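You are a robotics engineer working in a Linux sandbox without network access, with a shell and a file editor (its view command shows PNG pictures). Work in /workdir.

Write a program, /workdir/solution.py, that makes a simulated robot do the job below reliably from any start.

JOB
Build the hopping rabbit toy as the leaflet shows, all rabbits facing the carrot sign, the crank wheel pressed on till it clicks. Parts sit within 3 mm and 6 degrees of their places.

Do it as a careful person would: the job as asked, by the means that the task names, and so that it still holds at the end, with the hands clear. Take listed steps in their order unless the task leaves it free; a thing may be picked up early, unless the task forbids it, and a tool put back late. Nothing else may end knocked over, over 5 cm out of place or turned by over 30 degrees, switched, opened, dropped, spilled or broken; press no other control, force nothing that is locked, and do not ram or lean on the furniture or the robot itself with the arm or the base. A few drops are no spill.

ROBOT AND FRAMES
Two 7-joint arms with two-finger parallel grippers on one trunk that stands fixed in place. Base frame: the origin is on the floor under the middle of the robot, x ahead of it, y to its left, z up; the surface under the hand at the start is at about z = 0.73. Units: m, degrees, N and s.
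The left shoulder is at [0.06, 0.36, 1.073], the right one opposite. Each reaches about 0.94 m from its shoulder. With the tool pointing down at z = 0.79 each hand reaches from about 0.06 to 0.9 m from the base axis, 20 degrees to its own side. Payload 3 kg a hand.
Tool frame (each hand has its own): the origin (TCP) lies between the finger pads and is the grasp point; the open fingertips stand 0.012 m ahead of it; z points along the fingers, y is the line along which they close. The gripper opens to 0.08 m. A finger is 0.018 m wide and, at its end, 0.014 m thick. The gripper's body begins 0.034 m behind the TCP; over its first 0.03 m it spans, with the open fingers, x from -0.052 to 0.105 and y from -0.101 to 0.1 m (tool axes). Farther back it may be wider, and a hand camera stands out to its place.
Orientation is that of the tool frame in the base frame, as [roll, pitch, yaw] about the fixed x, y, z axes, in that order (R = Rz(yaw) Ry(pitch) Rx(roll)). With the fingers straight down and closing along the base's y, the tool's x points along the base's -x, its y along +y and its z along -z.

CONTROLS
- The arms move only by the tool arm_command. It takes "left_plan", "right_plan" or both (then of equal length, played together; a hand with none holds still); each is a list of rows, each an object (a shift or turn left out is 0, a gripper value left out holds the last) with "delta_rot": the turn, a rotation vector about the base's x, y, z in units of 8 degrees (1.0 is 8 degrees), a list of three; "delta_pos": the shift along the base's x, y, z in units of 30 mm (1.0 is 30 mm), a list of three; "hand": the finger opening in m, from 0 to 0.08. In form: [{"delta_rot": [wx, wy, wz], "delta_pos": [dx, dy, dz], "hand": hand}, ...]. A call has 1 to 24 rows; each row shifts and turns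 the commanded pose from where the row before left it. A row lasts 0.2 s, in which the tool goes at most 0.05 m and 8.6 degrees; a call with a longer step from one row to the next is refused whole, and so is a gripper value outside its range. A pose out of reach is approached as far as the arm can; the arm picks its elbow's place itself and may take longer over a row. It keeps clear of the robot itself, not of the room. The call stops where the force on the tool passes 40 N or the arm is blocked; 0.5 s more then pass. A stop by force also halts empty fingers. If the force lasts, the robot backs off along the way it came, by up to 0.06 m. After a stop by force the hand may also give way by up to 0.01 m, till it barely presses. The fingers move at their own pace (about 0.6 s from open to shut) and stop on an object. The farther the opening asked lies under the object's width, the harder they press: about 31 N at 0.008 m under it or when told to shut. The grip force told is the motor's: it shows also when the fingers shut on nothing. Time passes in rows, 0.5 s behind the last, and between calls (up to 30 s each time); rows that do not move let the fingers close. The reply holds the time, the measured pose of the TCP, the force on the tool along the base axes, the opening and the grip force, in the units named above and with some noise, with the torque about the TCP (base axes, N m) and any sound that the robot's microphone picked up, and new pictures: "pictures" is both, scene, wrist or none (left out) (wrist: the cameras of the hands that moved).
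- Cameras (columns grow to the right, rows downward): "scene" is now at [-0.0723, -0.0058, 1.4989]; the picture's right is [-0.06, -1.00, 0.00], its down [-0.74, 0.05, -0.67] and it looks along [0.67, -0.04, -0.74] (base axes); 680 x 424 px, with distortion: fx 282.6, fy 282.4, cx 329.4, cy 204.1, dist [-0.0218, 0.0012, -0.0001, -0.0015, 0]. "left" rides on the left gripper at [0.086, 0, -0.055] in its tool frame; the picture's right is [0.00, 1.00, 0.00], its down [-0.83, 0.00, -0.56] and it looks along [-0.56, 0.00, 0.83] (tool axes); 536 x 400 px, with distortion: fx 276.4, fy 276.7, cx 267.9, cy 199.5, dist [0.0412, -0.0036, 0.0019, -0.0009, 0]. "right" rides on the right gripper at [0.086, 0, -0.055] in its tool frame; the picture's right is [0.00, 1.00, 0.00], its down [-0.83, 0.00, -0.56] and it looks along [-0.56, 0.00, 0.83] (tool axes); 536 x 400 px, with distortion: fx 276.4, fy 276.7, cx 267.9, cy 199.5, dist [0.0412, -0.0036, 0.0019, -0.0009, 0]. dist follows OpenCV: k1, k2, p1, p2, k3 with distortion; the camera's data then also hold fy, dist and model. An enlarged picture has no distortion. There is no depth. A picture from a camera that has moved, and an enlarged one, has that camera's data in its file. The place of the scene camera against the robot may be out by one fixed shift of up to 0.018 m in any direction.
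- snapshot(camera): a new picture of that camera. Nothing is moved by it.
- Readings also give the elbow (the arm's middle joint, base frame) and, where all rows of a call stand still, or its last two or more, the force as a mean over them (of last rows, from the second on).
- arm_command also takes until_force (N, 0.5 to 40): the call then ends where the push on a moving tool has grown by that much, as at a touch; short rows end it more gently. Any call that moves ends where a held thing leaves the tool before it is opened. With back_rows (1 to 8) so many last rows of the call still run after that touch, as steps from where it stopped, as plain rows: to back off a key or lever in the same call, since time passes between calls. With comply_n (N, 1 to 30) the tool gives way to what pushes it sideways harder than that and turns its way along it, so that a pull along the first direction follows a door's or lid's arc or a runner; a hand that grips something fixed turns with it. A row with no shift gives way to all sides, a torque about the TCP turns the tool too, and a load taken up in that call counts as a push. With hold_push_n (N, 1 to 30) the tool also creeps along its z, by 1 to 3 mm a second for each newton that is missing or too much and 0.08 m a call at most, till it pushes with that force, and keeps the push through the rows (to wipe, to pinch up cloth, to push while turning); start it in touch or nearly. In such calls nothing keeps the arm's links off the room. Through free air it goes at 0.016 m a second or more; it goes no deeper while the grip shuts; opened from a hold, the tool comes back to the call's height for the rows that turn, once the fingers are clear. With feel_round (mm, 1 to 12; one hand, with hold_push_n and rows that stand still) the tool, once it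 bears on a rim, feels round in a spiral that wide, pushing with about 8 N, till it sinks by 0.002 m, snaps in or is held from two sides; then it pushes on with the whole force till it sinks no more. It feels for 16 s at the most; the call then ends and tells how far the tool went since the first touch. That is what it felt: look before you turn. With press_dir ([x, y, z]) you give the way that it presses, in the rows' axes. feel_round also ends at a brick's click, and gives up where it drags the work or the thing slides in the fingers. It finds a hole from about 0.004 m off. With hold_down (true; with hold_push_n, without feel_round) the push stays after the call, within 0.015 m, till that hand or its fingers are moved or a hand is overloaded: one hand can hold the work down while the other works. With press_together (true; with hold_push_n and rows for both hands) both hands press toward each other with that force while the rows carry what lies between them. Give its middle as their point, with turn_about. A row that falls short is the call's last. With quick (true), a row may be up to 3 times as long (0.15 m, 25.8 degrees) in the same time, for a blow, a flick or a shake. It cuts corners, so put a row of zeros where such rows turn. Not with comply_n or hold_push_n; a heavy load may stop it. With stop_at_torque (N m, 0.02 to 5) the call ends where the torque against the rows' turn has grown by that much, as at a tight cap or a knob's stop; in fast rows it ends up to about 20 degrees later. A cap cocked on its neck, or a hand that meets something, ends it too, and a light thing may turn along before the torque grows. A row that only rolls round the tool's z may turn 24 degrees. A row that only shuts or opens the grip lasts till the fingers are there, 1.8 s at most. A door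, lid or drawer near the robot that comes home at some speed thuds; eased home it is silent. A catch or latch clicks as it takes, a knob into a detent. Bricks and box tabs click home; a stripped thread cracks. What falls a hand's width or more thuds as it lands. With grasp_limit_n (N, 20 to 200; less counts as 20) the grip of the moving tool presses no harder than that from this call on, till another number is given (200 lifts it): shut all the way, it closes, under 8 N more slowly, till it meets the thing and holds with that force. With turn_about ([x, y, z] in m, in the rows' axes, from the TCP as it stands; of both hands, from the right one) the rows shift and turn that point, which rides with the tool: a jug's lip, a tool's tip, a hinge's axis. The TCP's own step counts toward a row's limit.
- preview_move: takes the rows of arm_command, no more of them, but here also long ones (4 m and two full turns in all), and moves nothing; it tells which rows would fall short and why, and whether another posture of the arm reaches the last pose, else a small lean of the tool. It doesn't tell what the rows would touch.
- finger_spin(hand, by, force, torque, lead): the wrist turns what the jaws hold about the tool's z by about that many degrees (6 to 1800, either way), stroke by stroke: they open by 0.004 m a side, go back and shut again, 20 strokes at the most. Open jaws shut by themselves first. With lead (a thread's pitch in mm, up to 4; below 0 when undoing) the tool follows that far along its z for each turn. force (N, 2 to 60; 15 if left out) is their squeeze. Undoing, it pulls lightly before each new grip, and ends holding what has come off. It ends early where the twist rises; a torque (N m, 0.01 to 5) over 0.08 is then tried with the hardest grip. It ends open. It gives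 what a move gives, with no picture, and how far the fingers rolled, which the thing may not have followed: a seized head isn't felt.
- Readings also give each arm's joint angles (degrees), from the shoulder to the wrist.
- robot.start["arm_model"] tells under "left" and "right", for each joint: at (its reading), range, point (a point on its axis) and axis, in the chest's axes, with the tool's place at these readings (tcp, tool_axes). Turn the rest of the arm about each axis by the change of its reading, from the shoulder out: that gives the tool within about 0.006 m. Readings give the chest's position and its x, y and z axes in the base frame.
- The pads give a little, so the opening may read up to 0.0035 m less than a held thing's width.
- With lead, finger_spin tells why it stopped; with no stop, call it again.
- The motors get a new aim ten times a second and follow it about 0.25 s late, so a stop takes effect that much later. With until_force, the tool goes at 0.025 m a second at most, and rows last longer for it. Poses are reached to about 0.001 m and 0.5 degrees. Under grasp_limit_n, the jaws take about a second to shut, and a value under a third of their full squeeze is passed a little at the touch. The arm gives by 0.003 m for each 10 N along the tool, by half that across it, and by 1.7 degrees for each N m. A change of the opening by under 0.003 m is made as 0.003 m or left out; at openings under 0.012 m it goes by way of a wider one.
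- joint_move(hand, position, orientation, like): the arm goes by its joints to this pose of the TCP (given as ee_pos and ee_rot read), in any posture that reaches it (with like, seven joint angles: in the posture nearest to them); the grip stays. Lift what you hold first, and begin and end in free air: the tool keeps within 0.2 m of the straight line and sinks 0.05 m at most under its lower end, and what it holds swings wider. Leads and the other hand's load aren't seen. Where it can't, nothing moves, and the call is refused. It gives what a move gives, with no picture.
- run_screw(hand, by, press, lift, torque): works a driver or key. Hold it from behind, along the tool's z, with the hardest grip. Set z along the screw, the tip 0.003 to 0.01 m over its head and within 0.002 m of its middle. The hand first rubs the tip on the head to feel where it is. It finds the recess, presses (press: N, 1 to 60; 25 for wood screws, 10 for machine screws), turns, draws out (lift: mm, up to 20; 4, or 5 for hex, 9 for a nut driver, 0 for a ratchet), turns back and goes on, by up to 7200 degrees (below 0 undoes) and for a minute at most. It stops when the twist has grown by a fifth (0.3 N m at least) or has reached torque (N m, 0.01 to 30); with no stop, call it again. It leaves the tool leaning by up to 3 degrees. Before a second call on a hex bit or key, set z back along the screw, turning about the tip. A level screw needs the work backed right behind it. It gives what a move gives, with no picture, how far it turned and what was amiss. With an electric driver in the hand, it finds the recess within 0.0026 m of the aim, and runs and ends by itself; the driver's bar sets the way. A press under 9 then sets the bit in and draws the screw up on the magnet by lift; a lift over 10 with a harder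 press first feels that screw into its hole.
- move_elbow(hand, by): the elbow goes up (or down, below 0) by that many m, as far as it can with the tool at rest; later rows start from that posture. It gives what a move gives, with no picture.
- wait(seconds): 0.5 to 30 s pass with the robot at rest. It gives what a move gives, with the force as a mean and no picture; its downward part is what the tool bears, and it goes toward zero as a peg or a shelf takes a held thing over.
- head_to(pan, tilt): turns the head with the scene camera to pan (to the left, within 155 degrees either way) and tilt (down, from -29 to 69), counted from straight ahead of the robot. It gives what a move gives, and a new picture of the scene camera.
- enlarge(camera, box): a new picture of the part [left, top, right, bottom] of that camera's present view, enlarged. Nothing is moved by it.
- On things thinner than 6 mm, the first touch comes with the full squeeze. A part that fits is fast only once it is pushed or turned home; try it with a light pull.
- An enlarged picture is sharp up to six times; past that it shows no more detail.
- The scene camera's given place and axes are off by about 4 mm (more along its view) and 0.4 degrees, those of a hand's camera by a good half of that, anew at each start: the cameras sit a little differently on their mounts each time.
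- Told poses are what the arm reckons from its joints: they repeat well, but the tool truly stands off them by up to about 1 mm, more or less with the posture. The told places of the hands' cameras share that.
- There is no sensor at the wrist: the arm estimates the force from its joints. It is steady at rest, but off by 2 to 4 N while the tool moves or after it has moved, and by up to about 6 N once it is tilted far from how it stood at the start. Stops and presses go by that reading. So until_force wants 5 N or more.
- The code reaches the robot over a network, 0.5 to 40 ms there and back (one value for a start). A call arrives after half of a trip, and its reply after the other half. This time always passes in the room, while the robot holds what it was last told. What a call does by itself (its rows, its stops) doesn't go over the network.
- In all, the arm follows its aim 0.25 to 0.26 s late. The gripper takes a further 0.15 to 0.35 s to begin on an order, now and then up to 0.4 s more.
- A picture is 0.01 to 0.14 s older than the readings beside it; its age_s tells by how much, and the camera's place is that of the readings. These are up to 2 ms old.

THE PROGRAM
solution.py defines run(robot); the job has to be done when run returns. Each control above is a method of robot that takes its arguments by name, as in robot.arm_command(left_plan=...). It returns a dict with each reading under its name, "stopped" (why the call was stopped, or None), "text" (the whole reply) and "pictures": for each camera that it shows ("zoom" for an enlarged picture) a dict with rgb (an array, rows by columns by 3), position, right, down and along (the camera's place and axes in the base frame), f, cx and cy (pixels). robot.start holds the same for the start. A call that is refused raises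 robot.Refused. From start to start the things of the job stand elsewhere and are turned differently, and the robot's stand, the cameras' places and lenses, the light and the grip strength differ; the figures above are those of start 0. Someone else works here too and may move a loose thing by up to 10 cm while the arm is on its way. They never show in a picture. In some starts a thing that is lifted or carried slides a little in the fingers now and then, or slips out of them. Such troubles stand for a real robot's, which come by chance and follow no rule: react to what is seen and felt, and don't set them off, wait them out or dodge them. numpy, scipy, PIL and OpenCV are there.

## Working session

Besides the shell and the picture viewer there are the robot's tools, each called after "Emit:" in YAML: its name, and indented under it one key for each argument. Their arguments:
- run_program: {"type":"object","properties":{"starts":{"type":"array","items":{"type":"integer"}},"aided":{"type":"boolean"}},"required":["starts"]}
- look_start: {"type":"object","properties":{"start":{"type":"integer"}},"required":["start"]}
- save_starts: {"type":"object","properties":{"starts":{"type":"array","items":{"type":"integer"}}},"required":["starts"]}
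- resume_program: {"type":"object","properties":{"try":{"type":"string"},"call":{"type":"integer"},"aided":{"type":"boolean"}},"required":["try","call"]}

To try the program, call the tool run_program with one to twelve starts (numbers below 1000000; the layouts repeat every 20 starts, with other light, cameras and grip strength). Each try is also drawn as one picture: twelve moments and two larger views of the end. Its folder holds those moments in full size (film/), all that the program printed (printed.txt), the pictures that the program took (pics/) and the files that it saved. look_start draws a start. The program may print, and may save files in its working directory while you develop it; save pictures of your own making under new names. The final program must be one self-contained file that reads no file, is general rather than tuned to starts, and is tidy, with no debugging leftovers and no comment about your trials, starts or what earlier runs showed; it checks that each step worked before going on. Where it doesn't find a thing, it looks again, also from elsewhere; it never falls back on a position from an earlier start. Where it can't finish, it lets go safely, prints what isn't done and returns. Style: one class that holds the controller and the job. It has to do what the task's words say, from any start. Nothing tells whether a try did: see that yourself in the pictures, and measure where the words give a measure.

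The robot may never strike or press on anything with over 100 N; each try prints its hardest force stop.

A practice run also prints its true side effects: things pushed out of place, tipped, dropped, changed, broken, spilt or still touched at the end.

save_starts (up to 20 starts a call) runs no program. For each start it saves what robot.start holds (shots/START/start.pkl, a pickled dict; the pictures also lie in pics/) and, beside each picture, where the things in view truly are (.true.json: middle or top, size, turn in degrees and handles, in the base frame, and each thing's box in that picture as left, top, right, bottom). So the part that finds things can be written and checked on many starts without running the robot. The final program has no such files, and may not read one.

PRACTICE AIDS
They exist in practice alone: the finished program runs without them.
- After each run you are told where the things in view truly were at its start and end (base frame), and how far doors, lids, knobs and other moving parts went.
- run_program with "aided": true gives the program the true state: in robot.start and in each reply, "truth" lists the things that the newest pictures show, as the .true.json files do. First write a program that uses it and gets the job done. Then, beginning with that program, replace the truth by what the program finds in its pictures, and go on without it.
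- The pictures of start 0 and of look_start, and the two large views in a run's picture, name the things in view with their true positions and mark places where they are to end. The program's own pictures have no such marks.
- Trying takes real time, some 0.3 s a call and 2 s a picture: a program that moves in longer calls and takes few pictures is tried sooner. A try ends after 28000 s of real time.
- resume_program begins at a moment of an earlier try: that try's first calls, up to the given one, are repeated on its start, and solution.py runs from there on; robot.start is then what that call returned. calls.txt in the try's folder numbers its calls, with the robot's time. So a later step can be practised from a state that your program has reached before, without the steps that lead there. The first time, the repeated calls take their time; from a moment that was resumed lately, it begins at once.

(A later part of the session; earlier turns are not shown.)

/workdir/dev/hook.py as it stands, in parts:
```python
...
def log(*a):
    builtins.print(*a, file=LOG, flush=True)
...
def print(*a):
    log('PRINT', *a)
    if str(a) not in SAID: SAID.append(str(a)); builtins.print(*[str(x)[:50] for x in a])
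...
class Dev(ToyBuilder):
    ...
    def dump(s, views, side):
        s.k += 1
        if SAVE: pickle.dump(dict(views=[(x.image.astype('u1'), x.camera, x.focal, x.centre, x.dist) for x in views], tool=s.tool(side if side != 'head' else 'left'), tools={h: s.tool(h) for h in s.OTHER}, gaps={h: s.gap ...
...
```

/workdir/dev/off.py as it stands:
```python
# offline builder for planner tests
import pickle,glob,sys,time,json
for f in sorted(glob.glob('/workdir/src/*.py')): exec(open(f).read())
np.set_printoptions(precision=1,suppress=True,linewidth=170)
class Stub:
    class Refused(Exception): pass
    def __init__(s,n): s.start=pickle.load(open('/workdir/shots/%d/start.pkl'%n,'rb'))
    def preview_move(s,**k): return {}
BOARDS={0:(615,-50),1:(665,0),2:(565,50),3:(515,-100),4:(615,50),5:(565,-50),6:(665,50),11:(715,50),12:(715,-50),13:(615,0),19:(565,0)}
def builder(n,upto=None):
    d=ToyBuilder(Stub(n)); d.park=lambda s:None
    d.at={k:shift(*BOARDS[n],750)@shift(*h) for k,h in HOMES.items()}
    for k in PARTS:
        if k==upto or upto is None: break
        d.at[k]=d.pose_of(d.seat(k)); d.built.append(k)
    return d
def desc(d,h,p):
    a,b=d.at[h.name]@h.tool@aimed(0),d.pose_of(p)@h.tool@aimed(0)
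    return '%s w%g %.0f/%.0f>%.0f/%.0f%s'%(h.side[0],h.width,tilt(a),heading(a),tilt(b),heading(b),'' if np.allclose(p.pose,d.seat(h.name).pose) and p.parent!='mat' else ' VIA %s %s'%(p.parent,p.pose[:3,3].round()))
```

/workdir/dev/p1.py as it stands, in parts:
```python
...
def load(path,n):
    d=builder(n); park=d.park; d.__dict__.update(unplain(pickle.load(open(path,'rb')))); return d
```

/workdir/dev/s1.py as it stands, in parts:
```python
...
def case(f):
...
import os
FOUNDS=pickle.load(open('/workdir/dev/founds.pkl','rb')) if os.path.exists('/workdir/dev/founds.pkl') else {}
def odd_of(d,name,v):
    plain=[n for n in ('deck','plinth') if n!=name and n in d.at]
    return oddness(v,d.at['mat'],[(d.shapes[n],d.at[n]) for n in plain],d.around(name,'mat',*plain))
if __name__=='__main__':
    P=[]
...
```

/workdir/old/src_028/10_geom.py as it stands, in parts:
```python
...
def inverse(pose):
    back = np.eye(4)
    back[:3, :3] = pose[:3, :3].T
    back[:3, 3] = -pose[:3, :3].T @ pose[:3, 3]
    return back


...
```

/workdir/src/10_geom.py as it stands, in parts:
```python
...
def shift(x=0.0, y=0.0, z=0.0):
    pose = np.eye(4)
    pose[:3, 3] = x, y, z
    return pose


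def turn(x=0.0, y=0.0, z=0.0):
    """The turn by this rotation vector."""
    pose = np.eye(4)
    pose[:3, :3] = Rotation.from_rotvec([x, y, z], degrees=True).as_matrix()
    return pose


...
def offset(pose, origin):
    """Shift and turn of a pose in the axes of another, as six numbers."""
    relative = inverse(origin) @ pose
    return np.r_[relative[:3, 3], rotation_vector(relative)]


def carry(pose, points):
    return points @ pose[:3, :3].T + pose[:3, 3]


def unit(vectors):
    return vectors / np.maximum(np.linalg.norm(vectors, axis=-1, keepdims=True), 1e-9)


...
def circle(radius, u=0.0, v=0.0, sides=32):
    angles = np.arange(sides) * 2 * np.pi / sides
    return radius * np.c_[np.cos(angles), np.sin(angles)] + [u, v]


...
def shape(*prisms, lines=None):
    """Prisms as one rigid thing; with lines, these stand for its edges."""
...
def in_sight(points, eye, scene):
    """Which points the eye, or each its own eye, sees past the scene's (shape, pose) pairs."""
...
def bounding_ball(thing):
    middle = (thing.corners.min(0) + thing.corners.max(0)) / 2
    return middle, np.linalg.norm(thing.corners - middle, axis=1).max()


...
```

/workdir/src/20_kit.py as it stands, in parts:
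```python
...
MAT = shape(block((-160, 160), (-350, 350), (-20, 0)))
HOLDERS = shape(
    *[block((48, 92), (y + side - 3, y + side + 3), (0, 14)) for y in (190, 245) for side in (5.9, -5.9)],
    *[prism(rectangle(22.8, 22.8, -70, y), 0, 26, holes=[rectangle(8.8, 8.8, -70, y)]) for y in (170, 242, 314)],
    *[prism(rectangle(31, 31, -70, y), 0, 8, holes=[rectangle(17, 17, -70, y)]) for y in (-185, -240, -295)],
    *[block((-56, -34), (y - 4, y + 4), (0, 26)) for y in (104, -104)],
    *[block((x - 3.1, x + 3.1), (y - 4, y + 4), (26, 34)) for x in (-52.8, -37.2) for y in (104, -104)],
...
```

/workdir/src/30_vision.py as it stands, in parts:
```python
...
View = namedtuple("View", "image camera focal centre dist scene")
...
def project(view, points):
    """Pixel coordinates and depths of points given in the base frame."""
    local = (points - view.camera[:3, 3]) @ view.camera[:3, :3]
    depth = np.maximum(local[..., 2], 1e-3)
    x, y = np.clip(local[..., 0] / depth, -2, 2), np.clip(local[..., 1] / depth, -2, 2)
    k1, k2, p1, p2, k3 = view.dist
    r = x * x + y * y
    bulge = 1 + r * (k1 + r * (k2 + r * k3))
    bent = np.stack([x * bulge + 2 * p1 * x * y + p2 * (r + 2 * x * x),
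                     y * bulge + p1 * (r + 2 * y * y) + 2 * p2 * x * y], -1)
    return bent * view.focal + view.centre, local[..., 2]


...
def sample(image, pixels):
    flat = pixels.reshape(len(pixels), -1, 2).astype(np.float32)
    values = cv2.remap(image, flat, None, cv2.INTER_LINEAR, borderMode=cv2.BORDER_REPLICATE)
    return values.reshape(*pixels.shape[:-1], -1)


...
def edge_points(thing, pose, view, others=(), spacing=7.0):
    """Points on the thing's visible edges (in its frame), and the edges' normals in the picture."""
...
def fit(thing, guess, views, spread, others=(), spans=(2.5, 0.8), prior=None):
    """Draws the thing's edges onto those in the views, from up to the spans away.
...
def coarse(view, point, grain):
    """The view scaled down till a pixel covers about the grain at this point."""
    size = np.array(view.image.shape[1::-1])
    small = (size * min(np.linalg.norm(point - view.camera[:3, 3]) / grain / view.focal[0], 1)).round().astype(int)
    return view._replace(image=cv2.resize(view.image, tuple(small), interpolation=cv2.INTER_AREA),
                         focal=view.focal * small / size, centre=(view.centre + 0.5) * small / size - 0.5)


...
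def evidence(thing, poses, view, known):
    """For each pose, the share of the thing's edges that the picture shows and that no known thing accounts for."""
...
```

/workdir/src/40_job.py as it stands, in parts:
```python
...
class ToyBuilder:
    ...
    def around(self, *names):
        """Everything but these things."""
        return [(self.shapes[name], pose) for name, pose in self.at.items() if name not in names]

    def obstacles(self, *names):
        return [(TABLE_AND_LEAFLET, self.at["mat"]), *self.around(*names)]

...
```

View /workdir/pics/t.png

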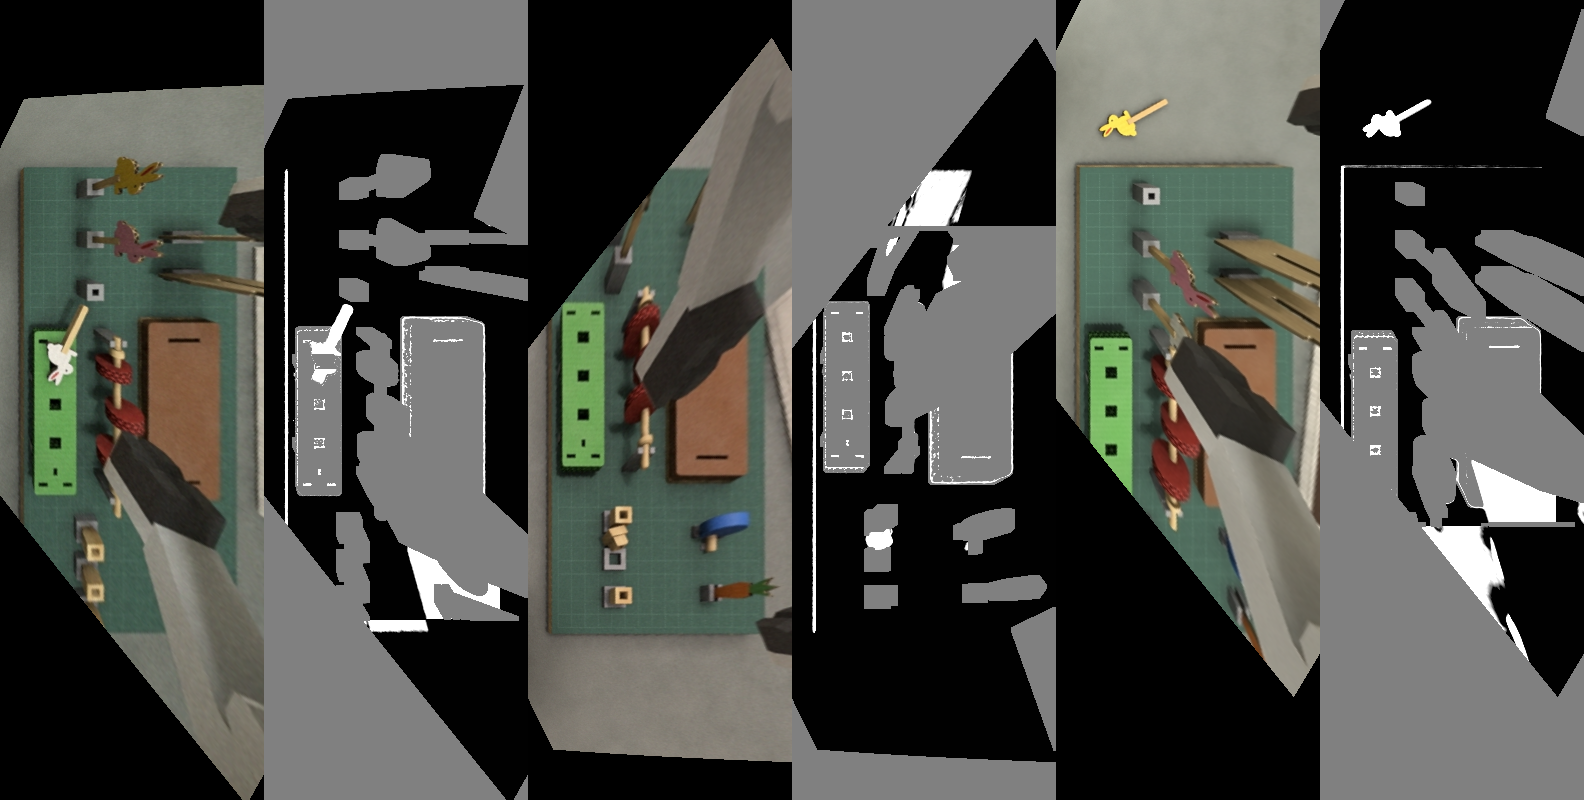

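```bash
cd /workdir && cat > dev/sil.py <<'E'
def covered(view, scene, margin):
    """The pixels within the margin of the scene's solids."""
    mask = np.zeros(view.image.shape[:2], np.uint8)
    for thing, pose in scene:
        for body in thing.prisms:
            corners = np.array([(*corner, z) for corner in body.rings[0] for z in (body.low, body.high)])
            pixels, depth = project(view, carry(pose @ body.frame, corners))
            if depth.min() > 0:
                cv2.fillConvexPoly(mask, cv2.convexHull(pixels.round().astype(np.int32)), 1)
    return cv2.dilate(mask, np.ones((2 * margin + 1, 2 * margin + 1))) > 0


def overhead(view, mat, cell=1.5):
    """The mat and the table beside it, redrawn as if the camera looked straight down; NaN where they are not in sight."""
    eye = carry(inverse(mat), view.camera[:3, 3])
    x, y = np.meshgrid(np.arange(-195, 195, cell), np.arange(650, -650, -cell))
    image = np.where(covered(view, view.scene, 12)[..., None], np.nan, view.image)
    image[[0, -1]] = image[:, [0, -1]] = np.nan
    image = sample(image, project(view, carry(mat, np.dstack([x, y, 0 * x])))[0])
    centre = (eye[:2] - [x[0, 0], y[0, 0]]) * [1, -1] / cell
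    return View(image, mat @ shift(*eye) @ turn(x=180), np.full(2, eye[2] / cell), centre, np.zeros(5), ())


def oddness(view, mat, plain, others):
    """An overhead view that is 1 where the colour is not that of a known thing, -1 on bare ground, else 0.

    The plain things have one colour each; nothing is told of what the others cover.
    """
    view = overhead(view, mat)
    light = np.log(view.image + 10)
    holders, grounds = covered(view, [(HOLDERS, mat)], 1), [covered(view, [each], 2) for each in plain]
    green, grey = covered(view, [(MAT, mat @ np.diag([0.98, 0.99, 0, 1]))], 0), ~covered(view, [(MAT, mat)], 2)
    told = np.isfinite(light[..., 0]) & (green | grey) & ~covered(view, others, 2)
    bare = told & ~np.any([holders, *grounds], 0)
    distance, left = np.where(told, 1.0, 0.0), told.copy()
    for area in (*grounds, green, grey | holders):
        if (area & left).any():
            away = light - np.median(light[area & left], 0)
            away = np.maximum(np.linalg.norm(away[..., ::2] - away[..., 1:2], axis=2), GLARE * bare * away.mean(2))
            distance[area] = np.fmin(distance, away)[area]
        left &= ~area
    odd = cv2.medianBlur(np.clip((distance - THR) / 0.05, -1, 1).astype(np.float32), 5)
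    return view._replace(image=np.where(bare, odd, np.maximum(odd, 0)))
THR,GLARE=0.2,0.3


def odd_spots(odd, size, count=3):
    """Points of the mat's plane that lie behind the largest odd patches."""
    heat = cv2.GaussianBlur(np.maximum(odd.image, 0), (0, 0), size / 4)
    peaks = np.argwhere((heat == cv2.dilate(heat, np.ones((int(size), int(size))))) & (heat > 0.03))
    peaks = peaks[np.argsort(-heat[tuple(peaks.T)])[:count], ::-1]
    return carry(odd.camera, np.c_[peaks - odd.centre, np.full(len(peaks), odd.focal[0])] * 1.5)


def filling(thing, count):
    """Points spread through the thing."""
    points = np.random.default_rng(0).uniform(thing.corners.min(0), thing.corners.max(0), (40 * count, 3))
    return points[~in_sight(points, points + 0.2, [(thing, np.eye(4))])][:count]


def silhouette_scores(points, turns, centres, odd, grain):
    """How well the points cover the odd pixels, for each turn about each centre."""
    middle = centres.mean(0)
    pixels = project(odd, (points @ turns.transpose(0, 2, 1) + middle).astype(np.float32))[0] - project(odd, middle)[0]
    cells = (pixels / grain).round().astype(int)
    low, size = cells.min((0, 1)), np.ptp(cells, axis=(0, 1)) + 1
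    masks = np.zeros((len(turns), *size), np.float32)
    masks[np.arange(len(turns))[:, None], cells[..., 0] - low[0], cells[..., 1] - low[1]] = 1
    grid = (np.indices(size).reshape(2, -1).T + low) * grain
    patches = sample(cv2.GaussianBlur(odd.image, (0, 0), grain / 3), project(odd, centres)[0][:, None] + grid)[..., 0]
    return masks.reshape(len(turns), -1) @ patches.T


def by_silhouettes(thing, spot, odds, count=12):
    """The poses, in front of the spot as the first view sees it, in which the thing best covers the odd pixels."""
    random = np.random.default_rng(0)
    points = filling(thing, 800)
    middle, radius = points.mean(0), bounding_ball(thing)[1]
    back = odds[0].camera[:3, 3] - spot
    centres = spot + np.outer(random.uniform(-20, 120, 4000), back / back[2]) + random.uniform(-1, 1, (4000, 3)) * [1, 1, 0] * (radius / 3 + 5)
    heat = sum(sample(cv2.GaussianBlur(np.maximum(odd.image, 0), (0, 0), radius / 4), project(odd, centres)[0])[:, 0] ** 0.5 for odd in odds)
    centres = centres[np.argsort(-heat)[:600]]

    def ranked(turns, centres, cells):
        scores = sum(silhouette_scores(points - middle, turns.as_matrix(), centres, odd, radius / cells) for odd in odds)
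        return [(scores[i].max(), turns[i], centres[scores[i].argmax()]) for i in np.argsort(-scores.max(1))]

    found = []
    for score, spin, centre in ranked(Rotation.random(NT, random), centres, 15):
        if all((spin * other.inv()).magnitude() > 0.35 for _, other, _ in found):
            found.append((score, spin, centre))
            if len(found) == 3 * count:
                break
    for angle, way in ((7, 0.08), (4, 0.05), (2, 0.03)):
        found = [ranked(Rotation.from_rotvec(random.normal(0, angle, (60, 3)), degrees=True) * spin,
                        centre + random.normal(0, way * radius, (60, 3)), 25)[0] for _, spin, centre in found]
    found.sort(key=lambda entry: -entry[0])
    return [shift(*centre) @ turn(*spin.as_rotvec(degrees=True)) @ shift(*-middle) for _, spin, centre in found[:count]]
NT=4000
E
cat > dev/s2.py <<'E'
exec(open('/workdir/dev/s1.py').read().split("if __name__")[0])
def mid(thing,p):
    c=carry(p,thing.corners); return (c.min(0)+c.max(0))/2
def dr(d,name,v,p):
    im=np.clip(v.image[...,::-1],0,255).astype('u1').copy()
    for q in project(v,carry(p,edge_points(d.shapes[name],p,v,d.around(name),5)[0]))[0]: cv2.circle(im,q.round().astype(int),2,(255,0,255),-1)
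    return cv2.resize(im[::-1,::-1],(240,180),interpolation=cv2.INTER_AREA)
def solve(f,pair=(0,1)):
    d,name,V,D=case(f); thing=d.shapes[name]; true=np.array(D['shots'][-1]['truth']['centre'])*1000; t=time.time()
    V=[V[min(i,len(V)-1)] for i in pair]; odds=[odd_of(d,name,v[0]) for v in V]; r=bounding_ball(thing)[1]
    spots=odd_spots(odds[0],r,6); eye=odds[0].camera[:3,3]
    off=[np.linalg.norm(np.cross(true-eye,unit(s-eye))) for s in spots]; k=int(np.argmin(off)) if off else None
    if k is None: print(f[-22:],name,'no spot'); return d,name,V,None
    poses=by_silhouettes(thing,spots[k],odds); t1=time.time()-t; others=d.obstacles(name)
    views=[coarse(v[-1],true,max(0.5,r/100)) for v in V]
    fits=[fit(thing,p,views,d.ANYHOW.spread,others,d.ANYHOW.spans).pose for p in poses]
    sh=np.sqrt(np.prod([evidence(thing,fits,v,others) for v in views],0)); b=sh.argmax()
    print(f[-13:-11]+':'+f[-5],'%-13s'%name,'spot',k,'%.0f'%off[k],'best',b,'ev %.2f'%sh[b],'miss',(mid(thing,fits[b])-true).round(),'sil',(mid(thing,poses[b])-true).round(),'%.0f deg'%np.linalg.norm(offset(poses[b],fits[b])[3:]),'%.1f %.1fs'%(t1,time.time()-t-t1),flush=True)
    return d,name,V,fits[b]
if __name__=='__main__':
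    P=[]; files=[f for a in sys.argv[1:] for f in sorted(glob.glob('/workdir/runs/04[4-9]_start%s/drop_%s.pkl'%tuple(a.split(':'))))]
    for f in files:
        d,name,V,p=solve(f); ok=p is not None and np.abs(mid(d.shapes[name],p)-np.array(pickle.load(open(f,'rb'))['shots'][-1]['truth']['centre'])*1000).max()<5
        FOUNDS.setdefault(f.split('/')[-2],{})[name]=(int(f[-5]),p if ok else None)
        im=dr(d,name,V[0][-1],p if p is not None else shift(0,0,-99)); cv2.putText(im,f[-13:-11]+':'+f[-5],(3,14),0,0.5,(0,255,255) if ok else (0,0,255),2); P.append(im)
    pickle.dump(FOUNDS,open('/workdir/dev/founds.pkl','wb'))
    while len(P)%7: P.append(P[0]*0)
    cv2.imwrite('/workdir/pics/t.png',np.vstack([np.hstack(P[i:i+7]) for i in range(0,len(P),7)]))
E
python dev/s2.py '60:*' '61:*'
```

```text
60:1 middle guide  spot 0 1 best 4 ev 0.22 miss [-2. -3. -4.] sil [-1. -1. -1.] 7 deg 3.5 0.9s
60:2 carrot sign   spot 0 1 best 11 ev 0.66 miss [-2. -2.  0.] sil [-4. -1.  2.] 21 deg 3.9 0.8s
60:3 left wall     spot 0 13 best 3 ev 0.57 miss [-6.  0.  0.] sil [-5.  0. -1.] 2 deg 4.0 1.3s
60:5 yellow rabbit spot 0 52 best 9 ev 0.19 miss [145. -33. -58.] sil [139. -32. -60.] 7 deg 3.8 1.2s
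60:6 crank wheel   spot 0 4 best 0 ev 0.71 miss [-1.  0. -0.] sil [-2.  1.  3.] 7 deg 3.9 1.9s
60:7 deck          spot 0 9 best 4 ev 0.68 miss [-1. -0. -0.] sil [-4.  2.  5.] 3 deg 3.6 1.2s
60:8 cam shaft     spot 0 34 best 3 ev 0.51 miss [-1. -0.  3.] sil [-3. -0.  8.] 16 deg 5.1 1.8s
61:0 white rabbit  spot 0 2 best 4 ev 0.54 miss [ 1. -3.  0.] sil [ 2. -3. -1.] 5 deg 3.8 1.4s
61:1 left guide    spot 1 2 best 11 ev 0.19 miss [-1. -0. -1.] sil [1. 0. 0.] 6 deg 5.3 1.2s
61:2 carrot sign   spot 0 2 best 8 ev 0.59 miss [-1.  1.  2.] sil [1. 1. 2.] 5 deg 5.1 1.2s
61:3 right wall    spot 0 11 best 0 ev 0.48 miss [-3. -1.  0.] sil [-2. -3. -3.] 4 deg 5.6 1.9s
61:4 right guide   spot 1 4 best 8 ev 0.45 miss [ 2. -1.  1.] sil [ 2. -2.  3.] 9 deg 5.2 1.4s
61:5 pink rabbit   spot 0 18 best 10 ev 0.68 miss [ 2. -3. -0.] sil [ 2. -4. -2.] 13 deg 5.1 1.8s
61:6 crank wheel   spot 0 9 best 4 ev 0.73 miss [1. 5. 4.] sil [3. 6. 1.] 10 deg 5.1 2.0s
61:7 deck          spot 0 31 best 8 ev 0.53 miss [-0. -0.  0.] sil [-6. -1. 12.] 5 deg 5.2 1.9s
61:8 cam shaft     spot 0 41 best 2 ev 0.53 miss [ 1. -2.  3.] sil [ 2. -2.  0.] 11 deg 4.4 2.0s
```

```bash
cd /workdir && sed -i 's/    c=carry(p,thing.corners); return (c.min(0)+c.max(0))\/2/    return carry(p,bounding_ball(thing)[0])/' dev/s2.py && python dev/s2.py '6*:*'
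```

```text
60:1 middle guide  spot 0 1 best 4 ev 0.22 miss [-1. -1. -2.] sil [-0.  2. -0.] 7 deg 3.9 1.4s
60:2 carrot sign   spot 0 1 best 11 ev 0.66 miss [-1.  0.  0.] sil [-3.  1.  1.] 21 deg 4.2 0.9s
60:3 left wall     spot 0 13 best 3 ev 0.57 miss [0. 0. 0.] sil [ 1.  1. -1.] 2 deg 4.1 1.4s
60:5 yellow rabbit spot 1 11 best 3 ev 0.54 miss [ 0.  0. -0.] sil [0. 1. 1.] 5 deg 4.7 2.0s
60:6 crank wheel   spot 0 4 best 0 ev 0.71 miss [-1.  0. -0.] sil [-3.  1.  3.] 7 deg 4.6 2.0s
60:7 deck          spot 0 9 best 4 ev 0.67 miss [-1. -0.  0.] sil [-4.  0.  4.] 9 deg 4.7 1.7s
60:8 cam shaft     spot 0 34 best 3 ev 0.50 miss [-0.  0. -0.] sil [-2. -0.  4.] 15 deg 4.8 1.4s
61:0 white rabbit  spot 0 2 best 4 ev 0.54 miss [ 0. -1.  0.] sil [ 1. -1. -1.] 5 deg 4.0 1.3s
61:1 left guide    spot 1 2 best 11 ev 0.19 miss [ 1. -1.  0.] sil [ 3. -0.  2.] 6 deg 4.9 1.3s
61:2 carrot sign   spot 0 2 best 8 ev 0.59 miss [-1. -1.  2.] sil [ 0. -1.  2.] 5 deg 4.9 1.0s
61:3 right wall    spot 0 11 best 0 ev 0.48 miss [ 0. -1.  0.] sil [ 1. -3. -3.] 4 deg 4.8 1.5s
61:4 right guide   spot 1 4 best 8 ev 0.45 miss [-0. -1. -0.] sil [ 0. -1.  1.] 9 deg 4.3 1.3s
61:5 pink rabbit   spot 0 18 best 10 ev 0.68 miss [ 0. -1.  0.] sil [ 1. -1. -3.] 13 deg 4.6 1.4s
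61:6 crank wheel   spot 0 9 best 4 ev 0.73 miss [ 0. -1.  1.] sil [ 3. -1. -2.] 10 deg 5.2 1.9s
61:7 deck          spot 0 31 best 8 ev 0.53 miss [-0. -0.  0.] sil [-6. -1. 12.] 5 deg 4.8 1.9s
61:8 cam shaft     spot 0 41 best 2 ev 0.53 miss [ 1. -1. -0.] sil [ 2. -2.  2.] 15 deg 4.8 1.9s
62:1 left guide    spot 0 4 best 10 ev 0.67 miss [-2. -0.  0.] sil [-3. -1.  4.] 9 deg 4.6 1.2s
62:2 carrot sign   spot 1 2 best 11 ev 0.68 miss [-1. -0. -0.] sil [ 0.  1. -2.] 16 deg 4.4 1.0s
62:3 left wall     spot 0 9 best 3 ev 0.63 miss [-1. -0.  0.] sil [-3. -1.  3.] 8 deg 4.8 1.7s
62:4 middle guide  spot 0 3 best 6 ev 0.65 miss [-2. -0.  1.] sil [-2. -0.  2.] 8 deg 4.5 1.4s
62:6 crank wheel   spot 0 10 best 11 ev 0.59 miss [-2. -0.  0.] sil [-1. -0.  2.] 5 deg 4.7 2.1s
62:7 deck          spot 0 8 best 4 ev 0.68 miss [-2.  0.  1.] sil [-2.  1.  4.] 7 deg 4.5 1.8s
62:8 cam shaft     spot 0 27 best 1 ev 0.56 miss [-1. -1.  0.] sil [-5. -1.  4.] 11 deg 4.0 1.4s
63:0 yellow rabbit spot 1 18 best 4 ev 0.68 miss [-2. -0. -0.] sil [-2.  0. -1.] 17 deg 4.0 1.1s
63:1 right guide   spot 1 4 best 2 ev 0.66 miss [-1. -0.  0.] sil [-1. -0.  0.] 11 deg 4.6 1.5s
63:2 carrot sign   spot 1 10 best 2 ev 0.76 miss [-1.  0. -0.] sil [ 1. -0. -4.] 15 deg 4.6 1.2s
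63:3 left wall     spot 0 11 best 1 ev 0.52 miss [-2.  1.  0.] sil [-2. -1.  2.] 5 deg 4.9 1.7s
63:4 left guide    spot 0 1 best 7 ev 0.63 miss [-1.  0. -0.] sil [-1.  0.  0.] 6 deg 3.8 0.8s
63:6 crank wheel   spot 0 11 best 1 ev 0.65 miss [-1.  0. -0.] sil [-1.  1.  1.] 7 deg 4.7 1.8s
63:7 deck          spot 0 14 best 7 ev 0.68 miss [-1.  0.  0.] sil [-2. -1.  2.] 8 deg 4.8 1.6s
63:8 cam shaft     spot 0 30 best 1 ev 0.50 miss [-1. -0. -1.] sil [-5.  1.  5.] 11 deg 4.8 1.9s
64:1 middle guide  spot 0 1 best 10 ev 0.61 miss [-0. -0.  1.] sil [ 0. -0.  2.] 8 deg 4.7 1.2s
64:2 carrot sign   spot 0 0 best 0 ev 0.60 miss [-1. -0.  2.] sil [-5. -0.  3.] 8 deg 4.8 1.1s
64:3 right wall    spot 0 5 best 3 ev 0.54 miss [-0. -0.  2.] sil [-0. -1. -2.] 1 deg 4.9 1.5s
64:4 left guide    spot 0 6 best 4 ev 0.64 miss [-0.  0.  2.] sil [ 1. -0.  2.] 20 deg 4.3 1.2s
64:5 yellow rabbit spot 0 18 best 1 ev 0.63 miss [1. 0. 1.] sil [1. 1. 3.] 15 deg 3.7 1.0s
64:6 crank wheel   spot 0 3 best 8 ev 0.70 miss [  0.   0. -20.] sil [  2.   1. -16.] 19 deg 3.6 1.5s
64:7 deck          spot 0 15 best 1 ev 0.56 miss [-0. -0.  1.] sil [-2. -1.  4.] 10 deg 5.0 2.0s
64:8 cam shaft     spot 0 37 best 0 ev 0.48 miss [-1. -0.  2.] sil [-1.  1.  2.] 11 deg 5.2 2.3s
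65:0 yellow rabbit spot 0 16 best 3 ev 0.66 miss [-2.  1.  0.] sil [-2.  1.  1.] 13 deg 3.7 1.1s
65:1 left guide    spot 0 6 best 0 ev 0.27 miss [-4.  1. 10.] sil [-3. -0. 10.] 15 deg 4.0 1.3s
65:2 carrot sign   spot 2 3 best 7 ev 0.64 miss [-3.  0. -0.] sil [ 3.  2. -8.] 24 deg 4.4 1.1s
65:3 right wall    spot 0 13 best 0 ev 0.58 miss [-1.  0.  1.] sil [ 3.  3. -9.] 11 deg 4.6 1.7s
65:4 middle guide  spot 1 4 best 5 ev 0.60 miss [-3. -0.  0.] sil [-2.  0. -1.] 14 deg 4.6 1.0s
65:5 pink rabbit   spot 0 12 best 10 ev 0.69 miss [-1. -0.  0.] sil [ 0.  0. -1.] 21 deg 4.9 1.8s
65:6 crank wheel   spot 1 15 best 0 ev 0.53 miss [-2. -1.  0.] sil [-2.  1.  1.] 7 deg 5.0 1.9s
65:7 deck          spot 0 3 best 2 ev 0.60 miss [-2.  0.  0.] sil [-2. -0.  3.] 8 deg 4.8 1.8s
65:8 cam shaft     spot 0 32 best 2 ev 0.58 miss [-2. -0.  0.] sil [-3.  0. -1.] 16 deg 3.9 1.9s
```

View /workdir/pics/t.png

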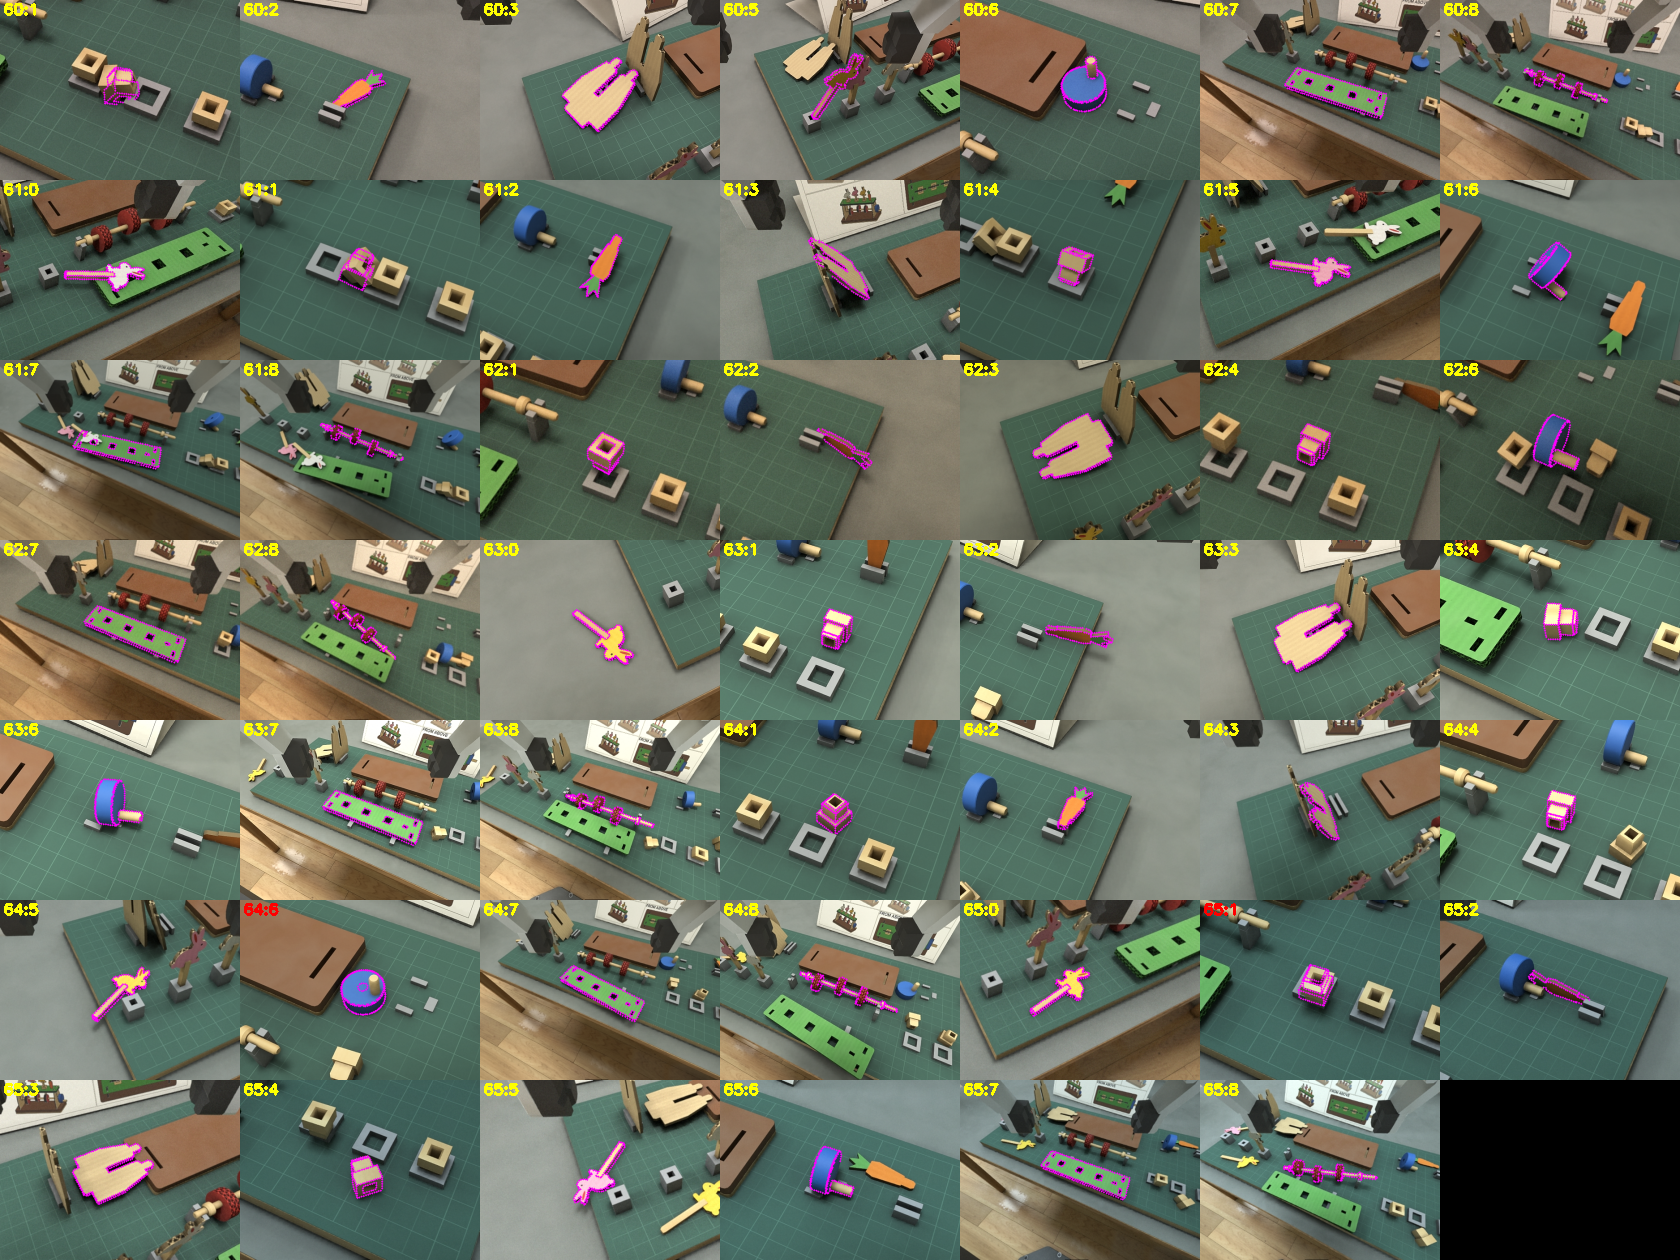

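```bash
cd /workdir && python dev/s1.py 63:0 62:2 65:2 >/dev/null
```

```text
(no output)
```

View /workdir/pics/t.png

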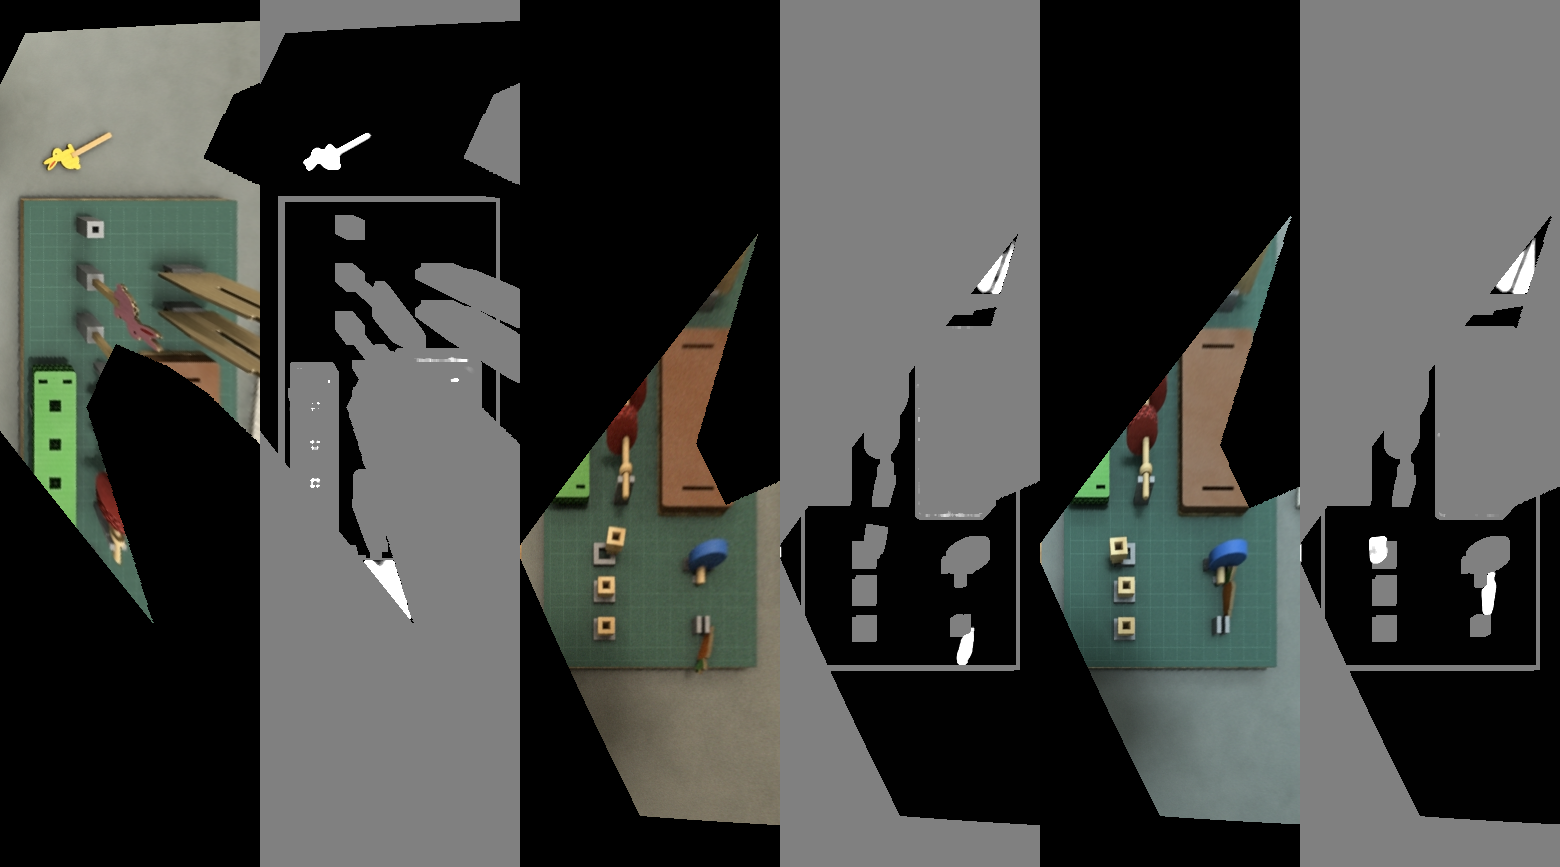

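```bash
cd /workdir && python - <<'E'
def sub(f,a,b,n=1):
    s=open(f).read(); assert s.count(a)==n,(a,s.count(a)); open(f,'w').write(s.replace(a,b))
V='src/30_vision.py'
sub(V,"x, y = np.clip(local[..., 0] / depth, -2, 2), np.clip(local[..., 1] / depth, -2, 2)","x, y = np.clip(local[..., 0] / depth, -5, 5), np.clip(local[..., 1] / depth, -5, 5)")
sub(V,"    r = x * x + y * y\n","    r = np.minimum(x * x + y * y, 4)\n")
S='dev/sil.py'
sub(S,"np.where(bare, odd, np.maximum(odd, 0))","np.where(bare, odd, np.maximum(odd, -NEG * told))")
sub(S,"THR,GLARE=0.2,0.3","THR,GLARE,NEG=0.22,0.3,0.4")
sub(S,"odds, count=12","odds, count=30")
sub(S,"if len(found) == 3 * count:","if len(found) == count:")
sub('dev/s2.py',"b=sh.argmax()","sh*=[in_sight(q,q+0.2,others).mean() for q in (carry(p,filling(thing,300))+[0,0,3] for p in fits)]; b=sh.argmax()")
E
python dev/s2.py '6*:1' '6*:4' '6*:6' '6*:2' | cut -c1-100
```

```text
60:1 middle guide  spot 0 1 best 23 ev 0.42 miss [-1.  0. -0.] sil [-0.  0. -0.] 15 deg 4.6 3.1s
61:1 left guide    spot 0 3 best 29 ev 0.51 miss [-0. -1.  1.] sil [ 1.  0. -1.] 7 deg 4.6 4.2s
62:1 left guide    spot 0 5 best 21 ev 0.67 miss [-2. -0.  0.] sil [-3. -1.  4.] 15 deg 4.9 4.2s
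63:1 right guide   spot 0 4 best 19 ev 0.68 miss [-1. -0.  0.] sil [-0. -0.  1.] 10 deg 5.1 4.1s
64:1 middle guide  spot 0 1 best 9 ev 0.61 miss [-1. -0.  1.] sil [ 0. -0.  1.] 10 deg 4.9 4.1s
65:1 left guide    spot 0 7 best 26 ev 0.48 miss [-3.  0.  0.] sil [-3.  0.  3.] 13 deg 4.7 4.2s
61:4 right guide   spot 0 4 best 0 ev 0.45 miss [-0. -1. -0.] sil [-0. -1.  2.] 2 deg 4.9 4.1s
62:4 middle guide  spot 0 3 best 2 ev 0.69 miss [-2. -0.  1.] sil [-2. -1.  2.] 14 deg 4.4 3.1s
63:4 left guide    spot 0 1 best 3 ev 0.63 miss [-1.  0. -0.] sil [-0.  0. -0.] 25 deg 4.3 3.6s
64:4 left guide    spot 0 5 best 5 ev 0.65 miss [-0. -0.  2.] sil [-0.  0.  2.] 14 deg 3.2 2.7s
65:4 middle guide  spot 0 4 best 12 ev 0.61 miss [-3. -0.  0.] sil [-3.  0.  1.] 24 deg 3.5 2.9s
60:6 crank wheel   spot 0 4 best 4 ev 0.71 miss [-1.  0. -0.] sil [-2.  0.  2.] 9 deg 5.1 6.4s
61:6 crank wheel   spot 0 9 best 1 ev 0.72 miss [ 0. -1.  1.] sil [ 1. -0. -0.] 13 deg 5.1 6.7s
62:6 crank wheel   spot 0 10 best 12 ev 0.63 miss [-2. -0.  0.] sil [-1. -1.  3.] 8 deg 4.2 7.2s
63:6 crank wheel   spot 0 11 best 3 ev 0.66 miss [-1.  0. -0.] sil [-1.  1.  1.] 4 deg 5.3 4.6s
64:6 crank wheel   spot 0 3 best 24 ev 0.74 miss [0. 0. 2.] sil [-1.  1.  0.] 17 deg 4.7 6.6s
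65:6 crank wheel   spot 0 15 best 9 ev 0.52 miss [-2. -1.  0.] sil [-1.  2. -2.] 5 deg 4.5 5.7s
60:2 carrot sign   spot 0 0 best 4 ev 0.66 miss [-1. -0.  0.] sil [-2.  1.  1.] 9 deg 3.8 3.7s
61:2 carrot sign   spot 0 2 best 10 ev 0.58 miss [-1. -1.  2.] sil [-0. -1.  1.] 5 deg 5.1 4.1s
62:2 carrot sign   spot 0 1 best 19 ev 0.69 miss [-1. -0.  0.] sil [-5.  1.  5.] 12 deg 4.8 3.7s
63:2 carrot sign   spot 0 10 best 4 ev 0.75 miss [-1.  0. -0.] sil [ 2. -1. -5.] 9 deg 4.0 2.6s
64:2 carrot sign   spot 0 0 best 3 ev 0.60 miss [-1. -0.  2.] sil [-2. -0.  3.] 5 deg 3.8 3.1s
65:2 carrot sign   spot 0 3 best 6 ev 0.64 miss [-3. -0.  1.] sil [-0.  4. -4.] 21 deg 4.2 2.3s
```

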